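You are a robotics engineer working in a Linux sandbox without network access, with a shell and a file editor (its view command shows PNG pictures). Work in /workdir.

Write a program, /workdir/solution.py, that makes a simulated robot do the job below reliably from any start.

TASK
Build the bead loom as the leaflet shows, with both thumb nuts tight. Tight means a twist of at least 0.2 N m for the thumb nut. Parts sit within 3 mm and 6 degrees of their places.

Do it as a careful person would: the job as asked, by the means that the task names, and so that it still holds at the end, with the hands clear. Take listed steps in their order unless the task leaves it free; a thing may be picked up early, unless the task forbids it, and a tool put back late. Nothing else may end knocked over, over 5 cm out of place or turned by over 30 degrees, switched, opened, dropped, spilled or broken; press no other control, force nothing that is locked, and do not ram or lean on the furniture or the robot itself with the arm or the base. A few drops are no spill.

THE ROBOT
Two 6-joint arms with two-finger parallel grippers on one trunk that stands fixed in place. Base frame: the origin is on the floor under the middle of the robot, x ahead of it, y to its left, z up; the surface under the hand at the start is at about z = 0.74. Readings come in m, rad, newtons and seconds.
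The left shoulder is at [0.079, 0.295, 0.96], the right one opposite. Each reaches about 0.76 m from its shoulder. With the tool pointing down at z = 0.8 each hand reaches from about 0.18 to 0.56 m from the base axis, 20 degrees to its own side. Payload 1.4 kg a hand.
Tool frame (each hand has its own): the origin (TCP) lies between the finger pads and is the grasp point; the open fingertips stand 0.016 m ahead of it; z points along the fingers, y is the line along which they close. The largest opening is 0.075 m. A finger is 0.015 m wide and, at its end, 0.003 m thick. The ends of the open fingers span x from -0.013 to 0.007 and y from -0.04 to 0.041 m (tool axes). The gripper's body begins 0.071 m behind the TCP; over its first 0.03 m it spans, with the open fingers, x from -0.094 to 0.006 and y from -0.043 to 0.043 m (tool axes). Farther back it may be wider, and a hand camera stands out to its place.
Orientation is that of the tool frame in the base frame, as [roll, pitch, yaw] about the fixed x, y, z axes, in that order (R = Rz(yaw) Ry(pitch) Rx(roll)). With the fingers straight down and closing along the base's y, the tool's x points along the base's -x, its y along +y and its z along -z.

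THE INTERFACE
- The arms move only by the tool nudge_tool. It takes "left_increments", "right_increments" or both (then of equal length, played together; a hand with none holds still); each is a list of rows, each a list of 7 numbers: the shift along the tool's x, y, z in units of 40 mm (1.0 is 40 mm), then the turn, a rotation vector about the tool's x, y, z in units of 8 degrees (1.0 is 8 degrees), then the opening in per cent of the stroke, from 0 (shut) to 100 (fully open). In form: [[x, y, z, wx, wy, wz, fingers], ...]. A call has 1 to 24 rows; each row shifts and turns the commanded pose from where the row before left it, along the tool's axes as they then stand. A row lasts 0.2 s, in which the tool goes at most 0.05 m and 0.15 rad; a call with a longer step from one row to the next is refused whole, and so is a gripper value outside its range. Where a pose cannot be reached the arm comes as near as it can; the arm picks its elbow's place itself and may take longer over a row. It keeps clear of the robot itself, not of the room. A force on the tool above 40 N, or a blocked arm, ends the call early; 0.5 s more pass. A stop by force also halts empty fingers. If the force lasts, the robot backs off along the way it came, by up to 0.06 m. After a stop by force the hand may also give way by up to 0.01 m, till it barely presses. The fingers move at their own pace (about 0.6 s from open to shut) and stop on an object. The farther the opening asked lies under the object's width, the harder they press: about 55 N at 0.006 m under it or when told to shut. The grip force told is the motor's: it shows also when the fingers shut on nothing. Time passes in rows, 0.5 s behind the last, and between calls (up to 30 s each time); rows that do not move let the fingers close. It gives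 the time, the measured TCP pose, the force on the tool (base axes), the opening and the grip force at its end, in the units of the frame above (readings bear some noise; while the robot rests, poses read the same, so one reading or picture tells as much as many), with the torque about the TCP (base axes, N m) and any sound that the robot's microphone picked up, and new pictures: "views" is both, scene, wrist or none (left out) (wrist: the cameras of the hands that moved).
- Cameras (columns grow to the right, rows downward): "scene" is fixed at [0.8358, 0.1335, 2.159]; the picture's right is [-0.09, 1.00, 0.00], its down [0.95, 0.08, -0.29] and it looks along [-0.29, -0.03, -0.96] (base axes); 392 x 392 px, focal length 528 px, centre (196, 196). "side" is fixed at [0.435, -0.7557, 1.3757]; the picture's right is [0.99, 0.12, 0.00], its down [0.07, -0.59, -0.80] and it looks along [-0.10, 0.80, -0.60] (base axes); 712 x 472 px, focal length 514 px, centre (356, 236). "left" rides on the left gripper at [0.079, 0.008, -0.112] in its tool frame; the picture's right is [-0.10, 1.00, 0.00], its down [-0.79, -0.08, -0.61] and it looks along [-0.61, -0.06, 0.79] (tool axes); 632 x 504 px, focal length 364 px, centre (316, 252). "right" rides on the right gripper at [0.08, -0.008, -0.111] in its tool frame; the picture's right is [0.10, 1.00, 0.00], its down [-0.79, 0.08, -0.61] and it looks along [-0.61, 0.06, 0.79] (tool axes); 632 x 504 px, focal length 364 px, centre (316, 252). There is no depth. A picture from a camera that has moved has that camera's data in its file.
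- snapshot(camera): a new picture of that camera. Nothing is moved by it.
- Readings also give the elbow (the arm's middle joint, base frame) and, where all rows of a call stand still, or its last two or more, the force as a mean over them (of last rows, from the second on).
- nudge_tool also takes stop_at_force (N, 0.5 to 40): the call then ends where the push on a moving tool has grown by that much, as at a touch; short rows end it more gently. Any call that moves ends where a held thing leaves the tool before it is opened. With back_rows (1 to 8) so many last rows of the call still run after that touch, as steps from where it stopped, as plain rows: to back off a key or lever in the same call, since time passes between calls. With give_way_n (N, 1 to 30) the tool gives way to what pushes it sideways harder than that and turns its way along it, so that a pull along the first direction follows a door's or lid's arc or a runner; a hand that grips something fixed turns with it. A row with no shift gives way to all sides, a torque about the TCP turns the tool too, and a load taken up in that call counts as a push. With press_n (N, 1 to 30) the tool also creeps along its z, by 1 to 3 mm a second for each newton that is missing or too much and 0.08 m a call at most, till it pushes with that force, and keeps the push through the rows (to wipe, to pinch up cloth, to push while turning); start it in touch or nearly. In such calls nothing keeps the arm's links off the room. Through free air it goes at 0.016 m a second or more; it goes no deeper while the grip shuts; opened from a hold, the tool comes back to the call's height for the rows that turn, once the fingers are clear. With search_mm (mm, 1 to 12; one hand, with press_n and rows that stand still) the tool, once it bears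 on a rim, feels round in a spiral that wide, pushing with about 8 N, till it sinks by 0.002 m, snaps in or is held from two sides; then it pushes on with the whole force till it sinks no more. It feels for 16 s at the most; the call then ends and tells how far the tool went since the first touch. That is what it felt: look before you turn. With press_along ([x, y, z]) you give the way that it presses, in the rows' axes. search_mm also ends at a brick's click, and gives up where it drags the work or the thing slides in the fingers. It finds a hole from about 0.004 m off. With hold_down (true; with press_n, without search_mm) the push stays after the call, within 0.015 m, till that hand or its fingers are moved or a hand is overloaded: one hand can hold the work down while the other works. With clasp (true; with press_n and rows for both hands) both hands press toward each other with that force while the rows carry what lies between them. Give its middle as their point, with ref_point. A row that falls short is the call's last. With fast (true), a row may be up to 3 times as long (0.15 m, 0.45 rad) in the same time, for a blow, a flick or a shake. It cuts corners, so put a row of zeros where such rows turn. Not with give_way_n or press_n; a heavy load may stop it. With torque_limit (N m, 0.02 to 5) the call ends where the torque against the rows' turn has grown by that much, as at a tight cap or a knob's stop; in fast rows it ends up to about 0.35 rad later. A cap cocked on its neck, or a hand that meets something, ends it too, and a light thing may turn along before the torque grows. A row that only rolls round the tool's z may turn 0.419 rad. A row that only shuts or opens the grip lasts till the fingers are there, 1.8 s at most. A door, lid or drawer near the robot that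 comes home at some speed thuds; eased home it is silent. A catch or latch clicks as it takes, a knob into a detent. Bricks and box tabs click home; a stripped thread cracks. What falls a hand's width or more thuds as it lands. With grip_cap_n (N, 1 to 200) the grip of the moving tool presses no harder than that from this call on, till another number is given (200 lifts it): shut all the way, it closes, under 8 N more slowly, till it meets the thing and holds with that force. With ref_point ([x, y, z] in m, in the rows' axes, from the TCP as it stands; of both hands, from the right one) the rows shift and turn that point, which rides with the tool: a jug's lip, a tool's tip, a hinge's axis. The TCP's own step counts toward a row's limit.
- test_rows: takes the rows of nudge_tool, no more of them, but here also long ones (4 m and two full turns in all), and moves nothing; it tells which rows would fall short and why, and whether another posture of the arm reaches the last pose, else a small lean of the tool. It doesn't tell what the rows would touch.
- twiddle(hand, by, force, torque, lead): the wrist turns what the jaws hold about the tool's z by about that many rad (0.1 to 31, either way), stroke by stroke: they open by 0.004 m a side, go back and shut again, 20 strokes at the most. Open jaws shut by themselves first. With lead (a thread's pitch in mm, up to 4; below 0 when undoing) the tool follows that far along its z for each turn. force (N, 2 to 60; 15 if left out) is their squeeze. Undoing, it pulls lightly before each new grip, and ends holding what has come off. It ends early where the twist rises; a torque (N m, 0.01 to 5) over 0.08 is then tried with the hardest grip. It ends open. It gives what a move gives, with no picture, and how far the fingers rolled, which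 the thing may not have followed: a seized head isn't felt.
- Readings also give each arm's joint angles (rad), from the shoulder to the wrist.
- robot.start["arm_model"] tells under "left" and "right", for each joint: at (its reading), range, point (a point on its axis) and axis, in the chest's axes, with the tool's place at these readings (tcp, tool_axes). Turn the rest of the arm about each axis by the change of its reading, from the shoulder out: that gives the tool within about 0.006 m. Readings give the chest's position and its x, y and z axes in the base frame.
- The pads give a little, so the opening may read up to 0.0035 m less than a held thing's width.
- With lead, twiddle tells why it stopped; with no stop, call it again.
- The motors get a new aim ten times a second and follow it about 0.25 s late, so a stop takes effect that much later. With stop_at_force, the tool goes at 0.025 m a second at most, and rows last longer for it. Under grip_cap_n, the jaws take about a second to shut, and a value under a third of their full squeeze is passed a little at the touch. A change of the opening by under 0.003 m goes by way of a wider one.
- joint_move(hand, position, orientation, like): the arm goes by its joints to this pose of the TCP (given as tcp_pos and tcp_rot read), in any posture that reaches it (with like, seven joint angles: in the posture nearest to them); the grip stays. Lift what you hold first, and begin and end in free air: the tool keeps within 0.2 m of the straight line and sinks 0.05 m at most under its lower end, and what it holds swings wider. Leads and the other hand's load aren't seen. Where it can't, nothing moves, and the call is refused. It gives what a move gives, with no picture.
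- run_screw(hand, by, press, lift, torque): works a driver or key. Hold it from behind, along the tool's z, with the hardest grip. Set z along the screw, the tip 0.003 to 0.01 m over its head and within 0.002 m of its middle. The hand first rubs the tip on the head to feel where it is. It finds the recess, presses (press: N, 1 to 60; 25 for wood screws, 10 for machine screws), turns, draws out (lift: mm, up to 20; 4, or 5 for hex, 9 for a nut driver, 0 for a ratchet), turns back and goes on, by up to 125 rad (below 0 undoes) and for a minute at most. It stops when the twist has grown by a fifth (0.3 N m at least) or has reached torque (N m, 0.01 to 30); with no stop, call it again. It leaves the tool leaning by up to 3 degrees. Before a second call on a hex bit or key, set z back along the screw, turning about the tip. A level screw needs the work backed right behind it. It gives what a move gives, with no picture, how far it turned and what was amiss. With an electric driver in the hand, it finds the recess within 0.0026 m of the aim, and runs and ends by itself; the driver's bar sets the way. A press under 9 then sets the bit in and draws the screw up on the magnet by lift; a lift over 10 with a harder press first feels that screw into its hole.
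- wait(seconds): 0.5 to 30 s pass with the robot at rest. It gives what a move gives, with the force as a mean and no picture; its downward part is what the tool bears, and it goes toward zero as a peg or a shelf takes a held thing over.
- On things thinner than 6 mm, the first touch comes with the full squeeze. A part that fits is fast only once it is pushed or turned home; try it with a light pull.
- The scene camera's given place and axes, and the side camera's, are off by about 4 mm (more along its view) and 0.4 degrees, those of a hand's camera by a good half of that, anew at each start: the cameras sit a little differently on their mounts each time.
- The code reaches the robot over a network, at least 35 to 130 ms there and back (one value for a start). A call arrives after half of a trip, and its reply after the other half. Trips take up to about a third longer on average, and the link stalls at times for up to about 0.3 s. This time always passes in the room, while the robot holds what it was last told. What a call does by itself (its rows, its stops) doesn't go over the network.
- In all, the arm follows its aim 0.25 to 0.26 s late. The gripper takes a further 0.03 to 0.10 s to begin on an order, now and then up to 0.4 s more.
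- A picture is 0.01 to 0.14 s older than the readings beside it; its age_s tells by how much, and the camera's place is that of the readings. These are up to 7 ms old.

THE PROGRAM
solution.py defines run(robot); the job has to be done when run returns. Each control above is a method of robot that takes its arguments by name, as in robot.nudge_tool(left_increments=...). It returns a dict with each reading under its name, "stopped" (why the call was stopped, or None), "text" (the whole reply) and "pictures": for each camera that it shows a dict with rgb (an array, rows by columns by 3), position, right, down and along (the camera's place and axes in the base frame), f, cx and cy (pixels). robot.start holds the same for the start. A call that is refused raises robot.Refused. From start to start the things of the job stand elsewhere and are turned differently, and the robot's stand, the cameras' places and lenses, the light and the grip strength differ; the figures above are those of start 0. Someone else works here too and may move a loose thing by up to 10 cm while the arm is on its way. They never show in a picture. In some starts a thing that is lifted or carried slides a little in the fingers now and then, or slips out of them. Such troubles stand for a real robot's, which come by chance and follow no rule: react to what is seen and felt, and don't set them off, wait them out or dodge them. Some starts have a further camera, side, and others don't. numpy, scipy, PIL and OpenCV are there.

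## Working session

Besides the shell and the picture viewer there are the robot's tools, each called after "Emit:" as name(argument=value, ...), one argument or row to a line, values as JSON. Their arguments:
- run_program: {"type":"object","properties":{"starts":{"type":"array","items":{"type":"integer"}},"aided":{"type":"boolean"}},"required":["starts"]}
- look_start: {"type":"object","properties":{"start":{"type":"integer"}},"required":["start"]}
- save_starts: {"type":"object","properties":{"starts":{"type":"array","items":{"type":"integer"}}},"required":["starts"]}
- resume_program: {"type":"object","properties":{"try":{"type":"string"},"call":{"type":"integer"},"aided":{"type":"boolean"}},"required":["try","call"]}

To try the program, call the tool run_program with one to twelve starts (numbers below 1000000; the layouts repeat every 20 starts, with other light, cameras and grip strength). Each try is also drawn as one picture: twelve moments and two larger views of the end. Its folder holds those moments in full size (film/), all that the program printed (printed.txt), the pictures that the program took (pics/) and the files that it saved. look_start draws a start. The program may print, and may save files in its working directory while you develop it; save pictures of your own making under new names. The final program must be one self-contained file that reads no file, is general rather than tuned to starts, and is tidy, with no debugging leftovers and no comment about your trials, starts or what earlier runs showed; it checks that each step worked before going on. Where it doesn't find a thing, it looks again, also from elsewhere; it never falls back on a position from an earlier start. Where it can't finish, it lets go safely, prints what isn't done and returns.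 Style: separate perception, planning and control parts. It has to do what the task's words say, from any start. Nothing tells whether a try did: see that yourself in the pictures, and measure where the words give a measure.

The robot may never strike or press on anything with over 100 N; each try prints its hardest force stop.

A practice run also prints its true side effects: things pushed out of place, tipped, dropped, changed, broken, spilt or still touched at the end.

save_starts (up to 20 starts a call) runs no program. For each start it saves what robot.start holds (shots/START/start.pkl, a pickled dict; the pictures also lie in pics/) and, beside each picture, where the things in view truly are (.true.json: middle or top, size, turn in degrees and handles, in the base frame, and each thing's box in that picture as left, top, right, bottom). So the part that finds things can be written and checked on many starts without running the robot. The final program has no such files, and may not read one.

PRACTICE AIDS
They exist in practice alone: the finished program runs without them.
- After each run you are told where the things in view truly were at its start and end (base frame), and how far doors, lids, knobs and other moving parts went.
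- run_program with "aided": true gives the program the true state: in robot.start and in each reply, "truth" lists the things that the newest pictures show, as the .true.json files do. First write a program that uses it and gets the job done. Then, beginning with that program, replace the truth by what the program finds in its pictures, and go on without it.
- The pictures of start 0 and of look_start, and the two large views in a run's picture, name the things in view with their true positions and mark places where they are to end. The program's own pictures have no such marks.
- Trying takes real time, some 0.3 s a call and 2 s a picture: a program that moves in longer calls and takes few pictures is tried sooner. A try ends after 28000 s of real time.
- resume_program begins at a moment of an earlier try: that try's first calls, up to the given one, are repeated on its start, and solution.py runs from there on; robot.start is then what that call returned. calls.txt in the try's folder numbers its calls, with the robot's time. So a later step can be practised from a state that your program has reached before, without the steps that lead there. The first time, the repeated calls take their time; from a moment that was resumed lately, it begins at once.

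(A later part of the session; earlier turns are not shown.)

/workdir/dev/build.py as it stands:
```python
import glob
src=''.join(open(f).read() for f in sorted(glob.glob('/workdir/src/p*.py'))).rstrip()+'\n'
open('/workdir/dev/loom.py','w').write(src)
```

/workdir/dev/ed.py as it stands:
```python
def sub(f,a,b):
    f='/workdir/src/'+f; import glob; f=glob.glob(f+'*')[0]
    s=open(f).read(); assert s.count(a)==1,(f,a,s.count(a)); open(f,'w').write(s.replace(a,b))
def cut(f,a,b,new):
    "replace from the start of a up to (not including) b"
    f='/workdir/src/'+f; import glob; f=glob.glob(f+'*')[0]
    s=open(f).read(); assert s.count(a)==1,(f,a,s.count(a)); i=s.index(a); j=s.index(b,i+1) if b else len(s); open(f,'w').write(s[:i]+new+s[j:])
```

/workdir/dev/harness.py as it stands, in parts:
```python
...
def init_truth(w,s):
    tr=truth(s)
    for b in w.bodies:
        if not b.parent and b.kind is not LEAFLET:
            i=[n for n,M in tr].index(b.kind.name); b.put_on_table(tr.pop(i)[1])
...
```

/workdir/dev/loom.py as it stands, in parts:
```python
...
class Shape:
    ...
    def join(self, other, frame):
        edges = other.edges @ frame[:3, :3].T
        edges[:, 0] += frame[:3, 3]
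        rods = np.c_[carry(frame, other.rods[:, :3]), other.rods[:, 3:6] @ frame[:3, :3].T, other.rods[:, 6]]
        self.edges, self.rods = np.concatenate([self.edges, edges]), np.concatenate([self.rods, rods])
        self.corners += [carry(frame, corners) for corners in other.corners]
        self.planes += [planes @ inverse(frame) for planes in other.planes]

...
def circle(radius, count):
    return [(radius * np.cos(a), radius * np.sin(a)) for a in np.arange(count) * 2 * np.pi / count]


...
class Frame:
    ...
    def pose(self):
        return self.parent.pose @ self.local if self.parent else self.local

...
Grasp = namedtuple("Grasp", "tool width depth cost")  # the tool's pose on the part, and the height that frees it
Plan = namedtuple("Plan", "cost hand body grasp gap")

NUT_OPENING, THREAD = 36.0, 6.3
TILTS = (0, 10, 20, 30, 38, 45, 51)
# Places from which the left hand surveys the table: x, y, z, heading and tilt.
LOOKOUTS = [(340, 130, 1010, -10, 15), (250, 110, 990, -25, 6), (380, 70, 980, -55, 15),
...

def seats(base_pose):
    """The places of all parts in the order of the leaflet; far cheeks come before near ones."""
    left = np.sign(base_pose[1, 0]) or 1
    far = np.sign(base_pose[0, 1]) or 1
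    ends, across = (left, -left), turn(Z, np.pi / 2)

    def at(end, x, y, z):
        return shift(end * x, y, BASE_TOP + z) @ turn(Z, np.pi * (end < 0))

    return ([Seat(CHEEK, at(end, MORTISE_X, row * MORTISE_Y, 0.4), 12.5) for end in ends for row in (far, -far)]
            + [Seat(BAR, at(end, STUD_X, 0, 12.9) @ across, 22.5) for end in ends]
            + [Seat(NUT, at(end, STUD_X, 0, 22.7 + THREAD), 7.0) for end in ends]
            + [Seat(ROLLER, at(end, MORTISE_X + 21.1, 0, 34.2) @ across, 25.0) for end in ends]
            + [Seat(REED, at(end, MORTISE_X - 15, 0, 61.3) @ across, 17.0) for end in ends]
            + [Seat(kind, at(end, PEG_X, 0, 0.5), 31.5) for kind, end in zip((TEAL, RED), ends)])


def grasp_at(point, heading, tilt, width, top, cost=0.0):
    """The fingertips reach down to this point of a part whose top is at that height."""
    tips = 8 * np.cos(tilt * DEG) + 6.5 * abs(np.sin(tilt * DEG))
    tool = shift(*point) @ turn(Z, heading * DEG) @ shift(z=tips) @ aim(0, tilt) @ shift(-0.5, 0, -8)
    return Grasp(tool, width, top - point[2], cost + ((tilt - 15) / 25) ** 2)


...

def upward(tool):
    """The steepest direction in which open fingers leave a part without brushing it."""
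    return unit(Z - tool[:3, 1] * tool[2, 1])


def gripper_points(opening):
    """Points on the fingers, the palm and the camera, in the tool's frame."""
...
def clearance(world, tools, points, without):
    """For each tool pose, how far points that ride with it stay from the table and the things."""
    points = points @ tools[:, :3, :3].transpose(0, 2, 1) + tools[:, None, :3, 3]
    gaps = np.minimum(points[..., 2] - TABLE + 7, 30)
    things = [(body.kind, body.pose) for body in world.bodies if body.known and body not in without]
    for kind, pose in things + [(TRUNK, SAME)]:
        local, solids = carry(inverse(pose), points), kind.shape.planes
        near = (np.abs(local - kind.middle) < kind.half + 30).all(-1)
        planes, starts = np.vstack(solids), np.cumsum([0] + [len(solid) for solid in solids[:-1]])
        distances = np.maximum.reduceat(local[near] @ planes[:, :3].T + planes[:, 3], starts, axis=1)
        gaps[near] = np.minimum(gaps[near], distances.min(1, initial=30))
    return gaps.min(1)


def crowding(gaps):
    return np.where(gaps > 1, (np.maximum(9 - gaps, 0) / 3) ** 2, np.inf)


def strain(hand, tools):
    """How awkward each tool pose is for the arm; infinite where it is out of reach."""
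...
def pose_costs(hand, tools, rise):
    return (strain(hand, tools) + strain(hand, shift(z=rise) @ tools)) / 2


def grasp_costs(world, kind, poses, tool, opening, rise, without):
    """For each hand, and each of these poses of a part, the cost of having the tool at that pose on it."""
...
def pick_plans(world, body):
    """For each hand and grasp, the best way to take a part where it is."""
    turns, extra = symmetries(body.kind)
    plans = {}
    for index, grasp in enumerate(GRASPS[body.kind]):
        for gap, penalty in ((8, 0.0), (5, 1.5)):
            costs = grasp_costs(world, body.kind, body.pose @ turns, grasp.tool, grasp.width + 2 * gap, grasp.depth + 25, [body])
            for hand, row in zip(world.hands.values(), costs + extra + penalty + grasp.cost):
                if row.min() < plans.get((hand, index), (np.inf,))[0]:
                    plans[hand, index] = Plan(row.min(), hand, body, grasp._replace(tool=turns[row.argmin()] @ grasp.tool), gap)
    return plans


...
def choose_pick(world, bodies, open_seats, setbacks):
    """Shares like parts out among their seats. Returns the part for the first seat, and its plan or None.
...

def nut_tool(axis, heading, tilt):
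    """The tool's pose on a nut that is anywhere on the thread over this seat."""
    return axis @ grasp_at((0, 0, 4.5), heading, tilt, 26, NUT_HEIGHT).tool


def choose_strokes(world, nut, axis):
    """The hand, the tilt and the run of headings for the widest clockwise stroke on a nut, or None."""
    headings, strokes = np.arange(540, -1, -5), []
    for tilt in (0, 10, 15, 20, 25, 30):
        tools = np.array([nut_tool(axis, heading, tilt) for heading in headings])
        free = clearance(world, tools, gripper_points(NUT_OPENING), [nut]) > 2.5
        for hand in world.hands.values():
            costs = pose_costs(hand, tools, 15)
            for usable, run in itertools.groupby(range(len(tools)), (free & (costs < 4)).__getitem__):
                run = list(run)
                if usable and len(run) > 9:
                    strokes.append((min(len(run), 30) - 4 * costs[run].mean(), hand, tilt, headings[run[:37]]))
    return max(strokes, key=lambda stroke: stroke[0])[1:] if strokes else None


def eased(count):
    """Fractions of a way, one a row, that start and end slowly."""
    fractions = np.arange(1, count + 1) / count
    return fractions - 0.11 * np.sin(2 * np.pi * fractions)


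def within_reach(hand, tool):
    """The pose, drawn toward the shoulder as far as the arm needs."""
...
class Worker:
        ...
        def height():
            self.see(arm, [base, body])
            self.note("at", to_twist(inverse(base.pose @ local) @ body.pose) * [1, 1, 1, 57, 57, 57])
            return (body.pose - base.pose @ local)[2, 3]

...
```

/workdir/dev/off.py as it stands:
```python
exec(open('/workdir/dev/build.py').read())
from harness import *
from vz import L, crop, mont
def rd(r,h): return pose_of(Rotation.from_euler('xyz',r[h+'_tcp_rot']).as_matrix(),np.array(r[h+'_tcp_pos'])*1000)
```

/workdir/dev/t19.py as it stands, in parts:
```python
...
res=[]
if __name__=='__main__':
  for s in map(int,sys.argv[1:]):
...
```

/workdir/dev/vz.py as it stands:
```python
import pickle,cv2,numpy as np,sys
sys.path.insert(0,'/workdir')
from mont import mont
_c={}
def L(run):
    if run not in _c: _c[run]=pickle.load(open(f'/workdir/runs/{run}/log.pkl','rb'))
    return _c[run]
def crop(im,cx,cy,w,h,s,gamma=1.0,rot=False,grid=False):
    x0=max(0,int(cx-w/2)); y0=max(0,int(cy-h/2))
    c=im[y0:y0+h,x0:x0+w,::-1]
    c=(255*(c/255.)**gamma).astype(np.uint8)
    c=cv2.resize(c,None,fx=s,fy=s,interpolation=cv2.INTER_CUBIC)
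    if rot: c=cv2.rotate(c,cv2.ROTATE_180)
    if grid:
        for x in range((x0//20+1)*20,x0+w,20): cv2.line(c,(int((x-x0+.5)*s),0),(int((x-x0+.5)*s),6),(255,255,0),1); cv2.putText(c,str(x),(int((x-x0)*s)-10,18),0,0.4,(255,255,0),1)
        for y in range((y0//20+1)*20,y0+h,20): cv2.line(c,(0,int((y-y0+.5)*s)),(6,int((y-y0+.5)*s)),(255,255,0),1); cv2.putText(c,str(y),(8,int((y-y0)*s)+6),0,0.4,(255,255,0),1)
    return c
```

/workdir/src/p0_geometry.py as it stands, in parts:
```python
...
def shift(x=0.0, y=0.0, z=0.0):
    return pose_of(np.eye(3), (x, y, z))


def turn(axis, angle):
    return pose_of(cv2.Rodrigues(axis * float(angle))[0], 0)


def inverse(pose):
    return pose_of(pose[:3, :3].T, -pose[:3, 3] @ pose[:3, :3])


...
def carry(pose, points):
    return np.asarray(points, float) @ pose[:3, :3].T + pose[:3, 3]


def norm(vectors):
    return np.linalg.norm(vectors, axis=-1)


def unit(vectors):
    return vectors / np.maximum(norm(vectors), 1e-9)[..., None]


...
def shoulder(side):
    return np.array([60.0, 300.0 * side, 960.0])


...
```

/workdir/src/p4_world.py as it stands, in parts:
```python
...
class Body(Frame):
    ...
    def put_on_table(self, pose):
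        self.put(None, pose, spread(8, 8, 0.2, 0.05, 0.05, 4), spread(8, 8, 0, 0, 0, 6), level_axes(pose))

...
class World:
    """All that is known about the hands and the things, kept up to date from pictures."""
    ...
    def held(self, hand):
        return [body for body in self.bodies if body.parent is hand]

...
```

```bash
cd /workdir/dev; python - <<'E'
from ed import *
sub('p6','''Plan = namedtuple("Plan", "cost hand body grasp gap")
''','''Plan = namedtuple("Plan", "cost hand body grasp gap")
Rake = namedtuple("Rake", "cost hand body tool pull")
''')
sub('p6','''NUT_OPENING, THREAD = 36.0, 6.3
TILTS = (0, 10, 20, 30, 38, 45, 51)
''','''NUT_OPENING, NUT_LIFT, THREAD = 37.0, 19.0, 6.3
TILTS, BACK_TILTS = (0, 10, 20, 30, 38, 45, 51), (-15, -27, -35)
''')
sub('p6','''def seats(base_pose):''','''def close_views(world, point, count=3):
    """Hands and tool poses that show a point well, each from another side."""
    target, views = CAMERA_PLACE + 280 * unit(np.array([-0.35, 0, 1])), []
    angles = np.array(list(itertools.product(range(-120, 121, 20), (0, 12, 24, 36, 48))))
    tools = np.array([shift(*point) @ aim(heading, tilt) @ shift(*-target) for heading, tilt in angles])
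    costs = (angles[:, 1] / 25) ** 2 + np.maximum(26 - clearance(world, tools, gripper_points(FULL_OPENING), []), 0)
    costs = np.array([costs + strain(hand, tools) for hand in world.hands.values()])
    while len(views) < count and costs.min() < 12:
        row, column = np.unravel_index(costs.argmin(), costs.shape)
        views.append((list(world.hands.values())[row], tools[column]))
        costs[:, np.abs(angles[:, 0] - angles[column, 0]) < 50] = np.inf
    return views


def seats(base_pose):''')
cut('p6','def grasp_at(','def upward','''def is_seated(world, body, seat):
    """Tells whether a part is within 3 mm and 6 degrees of its seat; a nut may be anywhere on the thread."""
    kind, local = body.kind, inverse(world.base.pose @ seat.local) @ body.pose
    offset, axis = carry(local, kind.middle) - kind.middle, X if kind.axis is None else kind.axis
    offset[2] -= np.clip(offset[2], -THREAD, 0) * (kind is NUT)
    cosine = axis @ local[:3, :3] @ axis
    cosine = min(cosine if kind in (CHEEK, NUT) else abs(cosine), local[2, 2] if kind.axis is None else 1)
    return norm(offset) < 3 and cosine > np.cos(6 * DEG)


def grasp_at(point, heading, tilt, width, top, cost=0.0):
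    """The fingertips reach down to this point of a part whose top is at that height."""
    tips = 8 * np.cos(tilt * DEG) + 6.5 * abs(np.sin(tilt * DEG))
    tool = shift(*point) @ turn(Z, heading * DEG) @ shift(z=tips) @ aim(0, tilt) @ shift(-0.5, 0, -8)
    return Grasp(tool, width, top - point[2], cost + ((tilt - 15) / 25) ** 2)


def fallen_grasps(stance, point, level, headings, width, top, tilts=TILTS + BACK_TILTS):
    """Grasps on a part that lies in this stance, with the fingertips at that level by one of its points."""
    grasps = [grasp_at((*carry(stance, point)[:2], level), heading, tilt, width, top)
              for heading in headings for tilt in tilts]
    return [grasp._replace(tool=inverse(stance) @ grasp.tool, cost=2 + grasp.cost / 4) for grasp in grasps]


def rod_grasps(radius):
    return [grasp_at((x, 0, z), 0, tilt, 2 * radius, radius, abs(x) / 20 + (z > -5))
            for x in (-22, -10, 0, 10) for z in (-8, -4) for tilt in TILTS]


GRASPS = {
    BASE: [grasp_at((PEG_X, 0, 30), heading, tilt, 7, PEG_TOP) for heading in range(0, 360, 30) for tilt in TILTS[:6]],
    CHEEK: [grasp_at((-15, 0, 52), heading, tilt, 30, 72) for heading in (90, -90) for tilt in TILTS]
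    + [grasp_at((-12, 0, 42), heading, tilt, 12, 72, 1.5) for heading in (0, 180) for tilt in TILTS]
    + [grasp for stance in STANCES[CHEEK] for grasp in fallen_grasps(stance, (-15, 0, 62), 2, (90, -90), 30, 12)],
    BAR: [grasp_at((x, 0, 2), 0, tilt, 22, BAR_HEIGHT, abs(x) / 30) for x in (-22, -14, -7, 0, 7) for tilt in TILTS],
    ROLLER: rod_grasps(11),
    REED: rod_grasps(6),
    NUT: [grasp_at((0, 0, 2.5), 0, tilt, 26, NUT_HEIGHT) for tilt in TILTS]
    + fallen_grasps(STANCES[NUT][1], (0, 0, 8), 6, (0, 180), 26, 26)
    + fallen_grasps(STANCES[NUT][2], (0, 0, 8), 2, (0,), 26, NUT_HEIGHT, (38, 45)),
    TEAL: [grasp_at((0, 0, 17), 0, tilt, 34, 36) for tilt in TILTS + (57,)]
    + fallen_grasps(STANCES[TEAL][1], (0, 0, 20), 9, (0, 180), 34, 34),
}
GRASPS[RED] = GRASPS[TEAL]


def symmetries(kind):
    """The turns that leave a part looking the same, and what each costs in a grasp."""
    count = 1 if kind is CHEEK else 24 if kind.axis is Z else 2
    rolls = (0, 15, -15, 30, -30, 45, -45) if kind.axis is X else (0,)
    pairs = list(itertools.product(range(count), rolls))
    turns = np.array([turn(Z, 2 * np.pi * k / count) @ turn(X, roll * DEG) for k, roll in pairs])
    return turns, np.array([(roll / 20) ** 2 for _, roll in pairs])


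''')
sub('p6','''    gaps = np.minimum(points[..., 2] - TABLE + 7, 30)
''','''    gaps = np.minimum(points[..., 2] - TABLE + 7, 30) * (points[..., 2] > TABLE + 0.3)
''')
sub('p6','''    turns, extra = symmetries(body.kind)
    plans = {}
''','''    turns, extra = symmetries(body.kind)
    plans, without = {}, [body] * (body.kind is not BASE)
''')
sub('p6','''            costs = grasp_costs(world, body.kind, body.pose @ turns, grasp.tool, grasp.width + 2 * gap, grasp.depth + 25, [body])
''','''            opening, rise = grasp.width + 2 * gap, grasp.depth + 22
            costs = grasp_costs(world, body.kind, body.pose @ turns, grasp.tool, opening, rise, without)
''')
sub('p6','''def nut_tool(axis''','''def free_spots(world, body, count=4):
    """Places on the table, well apart and in easy reach, with room to put a part down."""
    spots = np.mgrid[300:521:20, -420:421:20, TABLE:TABLE + 1].reshape(3, -1).T
    ring = np.array([(*point, 6) for radius in (10, 30, 50, 70, 90) for point in circle(radius, radius // 3)])
    poses = np.array([shift(*spot) for spot in spots])
    room = sum(clearance(world, poses, ring[norm(ring[:, :2]) < radius], [body]) > 8 for radius in (35, 55, 75, 95))
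    merits, chosen = 100 * room - np.abs(spots[:, 0] - 400) - np.abs(np.abs(spots[:, 1]) - 150) / 4, []
    while len(chosen) < count and merits.max() > body.kind.radius * 2:
        chosen.append(spots[merits.argmax()])
        merits[norm(spots - chosen[-1]) < 130] = 0
    return chosen


def choose_stage(world, body, plans, places):
    """One of these ways to hold a part, and a pose to put it down in, from which it can be taken to its seat.

    places are the costs of each hand and grasp at the seat. Returns the whole cost, the plan and the pose.
    """
    kind, (turns, extra), hands = body.kind, symmetries(body.kind), list(world.hands.values())
    poses = np.array([shift(*spot) @ turn(Z, heading * DEG) @ stance @ turns for spot in free_spots(world, body)
                      for stance in STANCES[kind]
                      for heading in range(0, 360, 360 if kind.axis is Z and stance[2, 2] ** 2 > 0.5 else 30)])
    if not len(poses):
        return np.inf, None, None

    def costs(grasp):
        found = grasp_costs(world, kind, poses.reshape(-1, 4, 4), grasp.tool, grasp.width + 12, 30, [body])
        return dict(zip(hands, found.reshape(2, *poses.shape[:2]) + extra))

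    onward, best = np.full(len(poses), 40.0), (np.inf, None, None)
    for index, grasp in enumerate(GRASPS[kind]):
        if min(places[hand, index] for hand in hands) < np.inf:
            for hand, table in costs(grasp).items():
                onward = np.minimum(onward, table.min(1) + grasp.cost + places[hand, index])
    for plan in sorted(plans, key=lambda plan: plan.cost)[:20]:
        table = plan.cost + costs(plan.grasp)[plan.hand] + onward[:, None]
        if table.min() < best[0]:
            best = table.min(), plan, poses.reshape(-1, 4, 4)[table.argmin()]
    return best


def remoteness(base_pose):
    """How far the farthest cheek's place is from the shoulder nearer to it."""
    towers = carry(base_pose, [(110 * end, MORTISE_Y * row, 0) for end in (1, -1) for row in (1, -1)])
    return np.min([norm((towers - shoulder(side))[:, :2]) for side in (1, -1)], axis=0).max()


def choose_drag(world):
    """A place in better reach to which the base can slide in a straight line, or None."""
    base, without = world.base, [world.base] + world.held(world.base)
    outline = base.kind.shape.edges[:, 0]
    outline, best = outline[outline[:, 2] == 0][::3] + 6 * Z, (remoteness(base.pose) - 10, None)
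    for move in np.mgrid[-220:1:20, -160:161:20, 0:1].reshape(3, -1).T:
        poses = np.array([shift(*move * share) @ base.pose for share in np.linspace(0.15, 1, 8)])
        cost = max(remoteness(poses[-1]), 535) + 0.12 * norm(move)
        if cost < best[0] and carry(poses[-1], outline)[:, 0].min() > 220:
            if clearance(world, poses, outline, without).min() > 9:
                best = cost, poses[-1, :3, 3]
    return best[1]


def choose_rake(world, body):
    """The best way for shut fingers to reach over a low part's far edge and draw it nearer, or None."""
    corners, points, rakes = carry(body.pose, body.kind.hull), gripper_points(0), []
    sides, top = ConvexHull(corners[:, :2]).equations, corners[:, 2].max()
    leans = list(itertools.product(range(20, 56, 5), (0, 45, -45, 70, -70, 90, -90)))
    ends = (0,) if body.kind.axis is Z else (-30, 30)
    for hand, end, veer in itertools.product(world.hands.values(), ends, (0, 15, -15, 30, -30)):
        spot = carry(body.pose, body.kind.middle + end * X)
        x, y, _ = spot - shoulder(hand.side)
        heading = turn(Z, np.arctan2(y, x) + veer * DEG)
        way = heading[:3, 0]
        edge = np.min(-(sides @ [*spot[:2], 1]) / np.maximum(sides[:, :2] @ way[:2], 1e-6))
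        tip, tools = np.r_[spot[:2], top - 4] + (edge + 4) * way, []
        for lean, roll in leans:
            tool = heading @ turn(Y, -lean * DEG) @ turn(Z, roll * DEG) @ DOWN
            tools.append(shift(*tip - min(carry(tool, points[points[:, 2] > 15]), key=lambda point: point[2])) @ tool)
        tools = np.array(tools)
        costs = pose_costs(hand, tools, 22) + (veer / 30) ** 2 + (np.array(leans)[:, 0] / 30) ** 2
        costs += crowding(clearance(world, tools, points, [body]))
        for length in (25, 45, 65):
            moved = shift(*-length * way)
            if clearance(world, moved[None], corners + 3 * Z, [body])[0] < 4:
                break
            costs += crowding(clearance(world, moved @ tools, points, [body])) / 2
            rakes.append(Rake(costs.min() - length / 10, hand, body, tools[costs.argmin()], -length * way))
    return min((rake for rake in rakes if rake.cost < np.inf), key=lambda rake: rake.cost, default=None)


def nut_tool(axis''')
cut('p6','def choose_strokes','def eased','''def choose_strokes(world, nut, axis):
    """The hand, the tilt and the run of headings for the best clockwise stroke on a nut, or None.

    The fingers are shut during a stroke, open at its ends, and lifted on their way back.
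    """
    headings, strokes = np.arange(540, -1, -5), []
    for tilt in (0, 10, 15, 20, 25, 30, 35):
        tools = np.array([nut_tool(axis, heading, tilt) for heading in headings])
        shut, wide, lifted = (clearance(world, shift(z=lift) @ tools, gripper_points(opening), [nut])
                              for opening, lift in ((26, 0), (NUT_OPENING, 0), (NUT_OPENING, NUT_LIFT)))
        for hand in world.hands.values():
            costs = pose_costs(hand, tools, NUT_LIFT + 5)
            usable = (shut > 3.5) & (lifted > 6) & (costs < 4)
            for first, last in itertools.combinations(np.flatnonzero(usable & (wide > 4.5)), 2):
                run = slice(first, last + 1)
                if 8 < last - first < 37 and usable[run].all():
                    room = min(shut[run].min(), wide[first], wide[last], 7)
                    strokes.append((min(last - first, 32) - 4 * costs[run].mean() + 3 * room, hand, tilt, headings[run]))
    return max(strokes, key=lambda stroke: stroke[0])[1:] if strokes else None


''')
E
cat > t10.py <<'E'
from off import *
LEAF={0:(688,84,15),1:(696,50,9),2:(795,-2,-3),3:(738,68,-8),9:(681,21,-9),10:(664,23,-3),13:(684,212,-1),15:(618,67,-3),18:(662,61,1),19:(729,68,-6)}
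def setup(s):
    w=World(); init_truth(w,s)
    if s in LEAF: w.bodies[1].put_on_table(shift(*LEAF[s][:2],TABLE)@turn(Z,LEAF[s][2]*DEG))
    return w
if __name__=='__main__':
  for s in map(int,sys.argv[1:]):
    w=setup(s); out=[]; t=time.time()
    if remoteness(w.base.pose)>590:
        g=choose_drag(w); p=min(pick_plans(w,w.base).values(),key=lambda p:p.cost); out.append('drag%s %s%.1f'%(g if g is None else (g-w.base.pose[:3,3])[:2],p.hand.name[0],p.cost))
        if g is not None: w.base.local[:3,3]=g; out.append('%.0f'%remoteness(w.base.pose))
    S=seats(w.base.pose)
    for i,seat in enumerate(S):
        free=[b for b in w.bodies if b.kind is seat.kind and b.parent is not w.base]
        b,p=choose_pick(w,free,[x for x in S[i:] if x.kind is seat.kind],Counter())
        out.append('%s%s%.1f'%(seat.kind.name[:2],p.hand.name[0].upper(),p.cost) if p else seat.kind.name[:2]+'---')
        if (not p or p.cost>6) and seat.kind in(BAR,NUT):
            r=choose_rake(w,b); out.append('rake(%s)'%(r and '%s %.1f %s tilt %.0f'%(r.hand.name[0],r.cost,r.pull[:2],np.degrees(np.arccos(-r.tool[2,2])))))
        w.seat(b,w.base,seat.local)
        if seat.kind is NUT:
            st=choose_strokes(w,b,w.base.pose@shift(z=-THREAD)@seat.local); out.append('[%s%d:%d]'%(st[0].name[0],st[1],st[2][0]-st[2][-1]) if st else '[---]')
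    print(s,' '.join(out),'%.0fs'%(time.time()-t))
E
python t10.py 2 11 13 3 5 8 15 19 0 6 16
```

```text
2 drag[-160.    0.] r0.4 531 chR1.5 chR2.0 chL0.3 chL0.3 baR1.3 baL0.7 nuR0.4 [r20:160] nuL0.1 [r20:160] roR4.4 roL0.3 reR2.0 reL0.2 teR0.0 reL1.1 10s
11 chL0.6 chL0.4 chR1.1 chR0.2 baL0.7 baR0.7 nuL0.0 [l20:160] nu--- rake(l -1.0 [-35.6  54.4] tilt 50) [r20:160] roL1.2 roR3.6 reL2.4 reR1.6 teR0.7 reL0.1 9s
13 chL0.8 chL1.1 chL2.1 chR0.6 baL0.2 ba--- rake(l -4.3 [-57.7 -30. ] tilt 40) nuL0.4 [l20:170] nuR0.4 [l20:145] roL0.5 roR14.0 reL0.5 reR5.4 teR1.5 reL0.2 10s
3 chL1.1 chL1.2 chR3.5 chR3.5 baL0.3 baR0.7 nuL0.2 [l20:160] nuR2.6 [r20:120] roL0.7 roR0.3 reL0.5 reR0.4 teR0.9 reL3.7 8s
5 chL2.2 chL0.3 chR3.0 chL3.7 baL7.5 rake(l -5.2 [-63.3 -14.6] tilt 30) baR0.8 nuL0.1 [l20:160] nuR0.2 [r20:140] roL0.8 roR0.3 reL0.6 reR0.4 teR0.8 reL2.1 10s
8 chL1.6 chL2.0 chR4.0 chR2.4 baL0.5 baR0.4 nuL0.0 [l20:160] nuR0.4 [r20:120] roL0.9 roR0.8 reL0.2 reR0.5 teR0.9 reL1.6 9s
15 chL0.4 chL0.7 chR2.0 chR0.4 baL0.8 baL7.4 rake(l -0.9 [12.2 63.8] tilt 50) nuL0.1 [l20:160] nuR0.4 [l20:165] roL0.2 roR0.5 reL0.1 reR0.7 teR1.0 reL0.0 11s
19 drag[-60. -40.] r0.4 534 chL0.8 chR0.3 chR1.3 chR0.3 baL3.2 baR0.2 nuR0.0 [r20:160] nuR0.4 [r20:160] roL0.5 roR1.0 reL0.4 reR1.1 teR0.0 reL3.3 9s
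0 chL1.5 chL1.5 chR1.3 chL0.5 baL0.2 baR1.2 nuL0.0 [l20:160] nuL0.2 [l20:165] roL0.2 roR0.4 reL0.1 reR0.9 teL0.9 reL0.1 9s
6 chL0.3 chL0.3 chR0.8 chR0.3 baL0.5 baR0.3 nuL0.0 [l20:160] nuR0.5 [r20:140] roL0.2 roR0.3 reL0.2 reR0.2 teR0.8 reL1.6 9s
16 chL0.6 chL0.9 chR1.6 chL1.6 baL0.4 baR1.3 nuL0.1 [l20:160] nuR0.4 [r20:100] roL0.2 roR0.2 reL0.1 reR0.6 teL0.0 reL2.6 9s
```

```bash
cd /workdir; wc -l src/*.py; cat src/p0*.py src/p1*.py
```

```text
  143 src/p0_geometry.py
  234 src/p1_shapes.py
  137 src/p2_estimate.py
  138 src/p3_view.py
  174 src/p4_world.py
  196 src/p5_find.py
  381 src/p6_plan.py
  135 src/p7_arm.py
  376 src/p8_job.py
 1914 total
"""Builds the bead loom of the leaflet with two soft arms, guided by their hand cameras.

Lengths are in millimetres and angles in radians, unless degrees are named. A pose is a 4 x 4
matrix; a twist is a shift followed by a rotation vector.
"""
import itertools
from collections import Counter, namedtuple
from contextlib import suppress
from dataclasses import dataclass

import cv2
import numpy as np
from scipy.linalg import block_diag
from scipy.optimize import linear_sum_assignment
from scipy.spatial import ConvexHull
from scipy.spatial.transform import Rotation

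# ==================================================================================================
# Geometry and kinematics
# ==================================================================================================

DEG = np.pi / 180
X, Y, Z = np.eye(3)
SAME = np.eye(4)
DOWN = np.diag([-1.0, 1, -1, 1])
TABLE = 740.0
SIDES = {"left": 1, "right": -1}
JOINT_LOW = np.array([-2.583, -1.535, 0.035, -1.535, 0.035, -2.059])
JOINT_HIGH = np.array([3.019, 2.059, 3.054, 1.535, 3.106, 2.059])
UPPER_ARM, FOREARM, WRIST, FLANGE = 264.0, (245.0, 60.0), 74.0, np.array([44.0, 0, 166.3])
FULL_OPENING = 75.0


def pose_of(rotation, position):
    pose = np.eye(4)
    pose[:3, :3], pose[:3, 3] = rotation, position
    return pose


def shift(x=0.0, y=0.0, z=0.0):
    return pose_of(np.eye(3), (x, y, z))


def turn(axis, angle):
    return pose_of(cv2.Rodrigues(axis * float(angle))[0], 0)


def inverse(pose):
    return pose_of(pose[:3, :3].T, -pose[:3, 3] @ pose[:3, :3])


def from_twist(twist):
    return pose_of(cv2.Rodrigues(np.array(twist[3:], float))[0], twist[:3])


def level_axes(pose):
    """The axes of the robot's base, as seen from a pose."""
    return pose_of(pose[:3, :3].T, 0)


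def to_twist(pose):
    return np.r_[pose[:3, 3], Rotation.from_matrix(pose[:3, :3]).as_rotvec()]


def adjoint(pose):
    """The matrix that expresses a twist of the pose's own frame in the outer frame."""
    rotation, (x, y, z) = pose[:3, :3], pose[:3, 3]
    result = np.zeros((6, 6))
    result[:3, :3] = result[3:, 3:] = rotation
    result[:3, 3:] = np.array([[0, -z, y], [z, 0, -x], [-y, x, 0]]) @ rotation
    return result


def carry(pose, points):
    return np.asarray(points, float) @ pose[:3, :3].T + pose[:3, 3]


def norm(vectors):
    return np.linalg.norm(vectors, axis=-1)


def unit(vectors):
    return vectors / np.maximum(norm(vectors), 1e-9)[..., None]


def spread(*sigmas):
    """The covariance of a twist with these deviations, in millimetres and degrees."""
    return np.diag((np.array(sigmas) * [1, 1, 1, DEG, DEG, DEG]) ** 2)


def aim(heading, tilt):
    """The tool pointing down, with its camera behind it and its tips tilted ahead (degrees)."""
    return turn(Z, heading * DEG) @ turn(Y, -tilt * DEG) @ DOWN


def shoulder(side):
    return np.array([60.0, 300.0 * side, 960.0])


def link_poses(side, q):
    """The frames of the six links and of the tool."""
    steps = [shift(*shoulder(side)) @ turn(Z, -side * q[0]),
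             shift(20) @ turn(Y, q[1]),
             shift(z=UPPER_ARM) @ turn(Y, q[2] - np.pi / 2),
             shift(FOREARM[0], 0, FOREARM[1]) @ turn(Y, q[3] - np.pi / 2),
             shift(z=-WRIST) @ turn(X, side * (q[4] - np.pi / 2)),
             turn(Z, side * q[5]),
             DOWN @ shift(*FLANGE)]
    return list(itertools.accumulate(steps, np.matmul))


def tool_pose(side, q):
    return link_poses(side, q)[-1]


def joint_twists(side, links):
    """One column a joint: the twist of the tool about the base origin for a unit turn."""
    axes = [-side * Z, Y, Y, Y, side * X, side * Z]
    return np.array([adjoint(link)[:, 3:] @ axis for link, axis in zip(links, axes)]).T


def joint_angles(side, tools):
    """The joint angles for one tool pose or a stack of them; NaN where the arm is too short."""
    rotation = tools[..., :3, :3]
    wrist = tools[..., :3, 3] - rotation @ FLANGE - shoulder(side)
    swing = np.arctan2(wrist[..., 1], wrist[..., 0])
    cos, sin = np.cos(swing)[..., None], np.sin(swing)[..., None]
    x, y, z = np.moveaxis(rotation @ DOWN[:3, :3], -2, 0)
    x, y = cos * x + sin * y, cos * y - sin * x
    pitch = np.arctan2(x[..., 2], z[..., 2])
    lean = np.arcsin(np.clip(-y[..., 2], -1, 1))
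    roll = np.arctan2(y[..., 0], y[..., 1])
    out = norm(wrist[..., :2]) - 20 + WRIST * np.sin(pitch)
    up = wrist[..., 2] + WRIST * np.cos(pitch)
    forearm = np.hypot(*FOREARM)
    bend = (out ** 2 + up ** 2 - UPPER_ARM ** 2 - forearm ** 2) / (2 * UPPER_ARM * forearm)
    bend = np.arccos(np.where(np.abs(bend) <= 1, bend, np.nan))
    lift = np.arctan2(out, up) - np.arctan2(forearm * np.sin(bend), UPPER_ARM + forearm * np.cos(bend))
    elbow = bend + np.arctan2(FOREARM[1], FOREARM[0])
    return np.stack([-side * swing, lift, elbow, pitch + np.pi - lift - elbow,
                     np.pi / 2 + side * lean, side * roll], axis=-1)


# ==================================================================================================
# Shapes of the parts and of the gripper
# ==================================================================================================

class Shape:
    """A model made of edge samples, of rods with view-dependent outlines and of convex solids."""

    def __init__(self, step=3.0, margin=-0.4):
        self.step, self.margin = step, margin
        self.edges = np.zeros((0, 4, 3))  # point, tangent and the normals of both faces
        self.rods = np.zeros((0, 7))      # point on the axis, axis and radius
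        self.corners, self.planes = [], []

    def fractions(self, length, least=0):
        count = max(least, int(length / self.step + 0.3))
        return (np.arange(count) + 0.5) / max(count, 1)

    def edge(self, start, end, normal, other_normal):
        start, line = np.array(start, float), np.subtract(end, start)
        new = [[start + line * f, unit(line), normal, other_normal] for f in self.fractions(norm(line))]
        self.edges = np.concatenate([self.edges, np.reshape(new, (-1, 4, 3))])

    def solid(self, corners):
        planes = np.unique(ConvexHull(corners).equations.round(4), axis=0)
        self.corners.append(np.array(corners, float))
        self.planes.append(planes - [0, 0, 0, self.margin])

    def block(self, *spans, frame=SAME):
        self.solid(carry(frame, list(itertools.product(*spans))))

    def prism(self, outline, levels, frame=SAME):
        """The edges of an anticlockwise outline drawn from one level to another, or only on top."""
        outline = np.array(outline, float)
        sides = unit(np.roll(outline, -1, 0) - outline)
        normals = np.c_[sides[:, 1], -sides[:, 0], 0 * sides[:, 0]] @ frame[:3, :3].T
        rings = [carry(frame, np.c_[outline, np.full(len(outline), level)]) for level in levels]
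        for i, normal in enumerate(normals):
            for ring, way in zip(rings[::-1], (1, -1)):
                self.edge(ring[i], ring[(i + 1) % len(ring)], normal, way * frame[:3, 2])
            self.edge(rings[0][i], rings[-1][i], normals[i - 1], normal)

    def box(self, xs, ys, zs):
        self.prism(rectangle(xs, ys), zs)
        self.block(xs, ys, zs)

    def lathe(self, profile, rings, frame=SAME):
        """A (radius, height) profile turned about z, with edges at the listed profile points."""
        profile, axis = np.array(profile, float), frame[:3, 2]
        sides = np.diff(profile, axis=0)
        normals = unit(np.c_[sides[:, 1], -sides[:, 0]])
        for i in rings:
            for angle in 2 * np.pi * self.fractions(2 * np.pi * profile[i, 0], 10):
                plane = np.array([frame[:3, :2] @ [np.cos(angle), np.sin(angle)], axis])
                new = [frame[:3, 3] + profile[i] @ plane, np.cross(axis, plane[0]), *normals[i - 1:i + 1] @ plane]
                self.edges = np.concatenate([self.edges, [new]])
        for (radius, low), (flare, length) in zip(profile, sides):
            if flare == 0 and length > 0:
                new = [np.r_[carry(frame, Z * (low + length * f)), axis, radius] for f in self.fractions(length)]
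                self.rods = np.concatenate([self.rods, np.reshape(new, (-1, 7))])
                self.solid(carry(frame, [(*p, z) for p in circle(radius, 12) for z in (low, low + length)]))

    def join(self, other, frame):
        edges = other.edges @ frame[:3, :3].T
        edges[:, 0] += frame[:3, 3]
        rods = np.c_[carry(frame, other.rods[:, :3]), other.rods[:, 3:6] @ frame[:3, :3].T, other.rods[:, 6]]
        self.edges, self.rods = np.concatenate([self.edges, edges]), np.concatenate([self.rods, rods])
        self.corners += [carry(frame, corners) for corners in other.corners]
        self.planes += [planes @ inverse(frame) for planes in other.planes]

    def seen_from(self, eye):
        """Points, tangents and outward directions (zero off the outline) of the edges facing the eye."""
        points, tangents, first, second = self.edges.transpose(1, 0, 2)
        sight = unit(eye - points)
        facing = np.array([(sight * first).sum(1), (sight * second).sum(1)])
        outward, shown = (first + second) * (facing.min(0) < 0)[:, None], facing.max(0) > 0.03
        centres, axes, radii = self.rods[:, :3], self.rods[:, 3:6], self.rods[:, 6:]
        sight = eye - centres
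        sight -= axes * (sight * axes).sum(1)[:, None]
        near = np.minimum(radii / np.maximum(norm(sight), 1e-6)[:, None], 1)
        flanks = [unit(sight) * near + way * np.cross(axes, unit(sight)) * np.sqrt(1 - near ** 2) for way in (1, -1)]
        return (np.vstack([points[shown]] + [centres + radii * flank for flank in flanks]),
                np.vstack([tangents[shown], axes, axes]), np.vstack([outward[shown]] + flanks))


def rectangle(xs, ys):
    return [(xs[0], ys[0]), (xs[1], ys[0]), (xs[1], ys[1]), (xs[0], ys[1])]


def circle(radius, count):
    return [(radius * np.cos(a), radius * np.sin(a)) for a in np.arange(count) * 2 * np.pi / count]


def about(middle, half):
    return middle - half, middle + half


ALONG_X = turn(Y, np.pi / 2)
MORTISE_X, MORTISE_Y, STUD_X, PEG_X = 125.1, 45.0, 82.0, 24.0
BASE_TOP, STUD_TOP, PEG_TOP = 16.4, 51.2, 47.6
TAIL, TENON, BAR_HEIGHT, NUT_HEIGHT = 12.0, 13.0, 9.3, 13.4


def base_shape():
    shape = Shape(4.0)
    shape.box(about(0, 175), about(0, 63.85), (0, BASE_TOP))
    shape.step = 2.5
    for end in (1, -1):
        for row in (1, -1):
            shape.prism(rectangle(about(end * MORTISE_X, 20.45), about(row * MORTISE_Y, 6.4))[::-1], [BASE_TOP])
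        shape.lathe([(2.9, BASE_TOP), (2.9, STUD_TOP - 1), (1.9, STUD_TOP), (0, STUD_TOP)], [2], shift(end * STUD_X))
        shape.lathe([(3.4, BASE_TOP), (3.4, PEG_TOP - 1.5), (1.9, PEG_TOP), (0, PEG_TOP)], [2], shift(end * PEG_X))
    return shape


def cheek_shape():
    """The origin lies on the shoulder over the middle of the tenon; the tail points along -x."""
    def notch(middle, half, floor, top):
        return [(middle + half + 2, top), (middle + half, top - 2), (middle + half, floor),
                (middle - half, floor), (middle - half, top - 2), (middle - half - 2, top)]

    shape = Shape(2.5)
    outline = [(-57.9, 0), (-20, 0), (-20, -TENON), (20, -TENON), (20, 0), (39.9, 0), (39.9, 47.85),
               *notch(21.1, 4.3, 29.9, 47.85), (-0.1, 47.85), (-0.1, 71.9), *notch(-15, 3.3, 58, 71.9),
               (-29.9, 71.9), (-29.9, 11.8), (-57.9, 11.8)]
    shape.prism(outline, about(0, 5.9), turn(X, np.pi / 2))
    for xs, zs in [((-58, 40), (0, 12)), ((-20, 20), (-TENON, 12)), ((-30, 40), (0, 30)), ((-30, 0), (0, 58)),
                   ((-30, -18.3), (0, 72)), ((-11.7, 0), (0, 72)), ((-30, 16.8), (0, 48)), ((25.4, 40), (0, 48))]:
        shape.block(xs, about(0, 5.9), zs)
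    return shape


def stand_shape():
    shape = Shape()
    shape.box(about(0, 39.9), about(0, 44.9), (0, 15.1))
    return shape


def rest_shape():
    shape = Shape(4.0)
    shape.box(about(0, 41.15), about(0, 47.9), (0, 4.2))
    for end in (1, -1):
        shape.box(about(end * 45.1, 4), about(0, 47.9), (0, 22.2))
    return shape


def roller_shape():
    shape = Shape()
    half = [(11, 37.3), (3.8, 37.3), (3.8, 52.7), (9.8, 52.7), (9.8, 62.1), (0, 62.1)]
    shape.lathe([(r, -z) for r, z in half[::-1]] + half, [1, 2, 5, 6, 9, 10], ALONG_X)
    return shape


def reed_shape():
    shape = Shape(2.5)
    half = [(5.95, 35.3), (6, 35.3), (6, 37.3), (3, 37.3), (3, 55), (0, 55)]
    shape.lathe([(r, -z) for r, z in half[::-1]] + half, [1, 3, 4, 7, 8, 10], ALONG_X)
    return shape


def bar_shape():
    shape = Shape(2.5)
    shape.box(about(0, 50.9), about(0, 10.95), (0, BAR_HEIGHT))
    shape.lathe([(10, BAR_HEIGHT), (3.4, BAR_HEIGHT), (3.4, 0)], [1])
    return shape


def nut_shape():
    shape = Shape(1.8)
    shape.lathe([(0, 0), (7, 0), (7, 4.2), (12.9, 4.2), (12.9, NUT_HEIGHT), (3.3, NUT_HEIGHT), (3.3, 0)], [3, 4, 5])
    return shape


def spool_shape():
    shape = Shape(2.0)
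    shape.lathe([(0, 0), (16.95, 0), (16.95, 2.6), (16.2, 2.6), (16.2, 32.8), (16.95, 32.8), (16.95, 35.4),
                 (4, 35.4), (4, 0)], [1, 5, 6, 7])
    return shape


LEAFLET_BOARD = shift(z=13) @ turn(Y, -60 * DEG)


def leaflet_shape():
    """The origin lies on the table under the middle of the lower edge; the board leans toward +x."""
    shape = Shape(10.0)
    shape.prism(rectangle((0, 297), about(0, 209)), [0], LEAFLET_BOARD)
    for low in np.arange(-13, 297, 31):
        shape.block((low, low + 31), about(0, 210), (-6, 0), frame=LEAFLET_BOARD)
    return shape


def trunk_shape():
    """The slab that carries the arms and their shoulders, with room to spare."""
    shape = Shape()
    shape.block((-200, 178), about(0, 425), (TABLE, 868))
    for side in (1, -1):
        shape.block((0, 152), about(300 * side, 90), (868, 1050))
    return shape


# Sections of a finger along the tool's z: z, its lowest x and its thickness.
FINGER = np.array([(16, -6, 3), (0, -19.5, 5.2), (-10, -28.5, 7.5), (-21, -38.5, 11.5), (-52, -67, 25), (-70, -83, 27)])
FINGER_BACK = 7.0
PALM = ((-96, 10), about(0, 52), (-120, -60))
CAMERA_OUTLINE = [(97, -98), (111, -116), (77, -142), (45, -140), (15, -140), (15, -112), (45, -112), (72, -108)]
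CAMERA_PLACE = np.array([79.5, 0, -111.4])


def finger_shape(side):
    """A finger with its pad in the plane y = 0, a little enlarged, as something that hides others."""
    shape = Shape(margin=1.5)
    for pair in zip(FINGER, FINGER[1:]):
        shape.solid([(x, side * y, z) for z, low, thick in pair for x in (low, FINGER_BACK) for y in (0, thick)])
    return shape


def palm_shape():
    shape = Shape(margin=1.5)
    shape.block(*PALM)
    return shape


def open_jaws_shape():
    """The outline of the open fingertips as the hand's camera sees it."""
    shape = Shape(1.5)
    outline = [(-27.5, 1.0, -8), (-11, 0.3, 8.5), (-5.5, 0.3, 14.5), (6.5, 0.3, 14.5), (6.5, 2.7, 14.3),
               (6, 5.2, 0), (6, 7.5, -10), (6, 11.5, -21)]
    for side in (1, -1):
        points = (np.array(outline) + [0, FULL_OPENING / 2, 0]) * [1, side, 1]
        for start, end in zip(points, points[1:]):
            shape.edge(start, end, X, X)
    return shape
```

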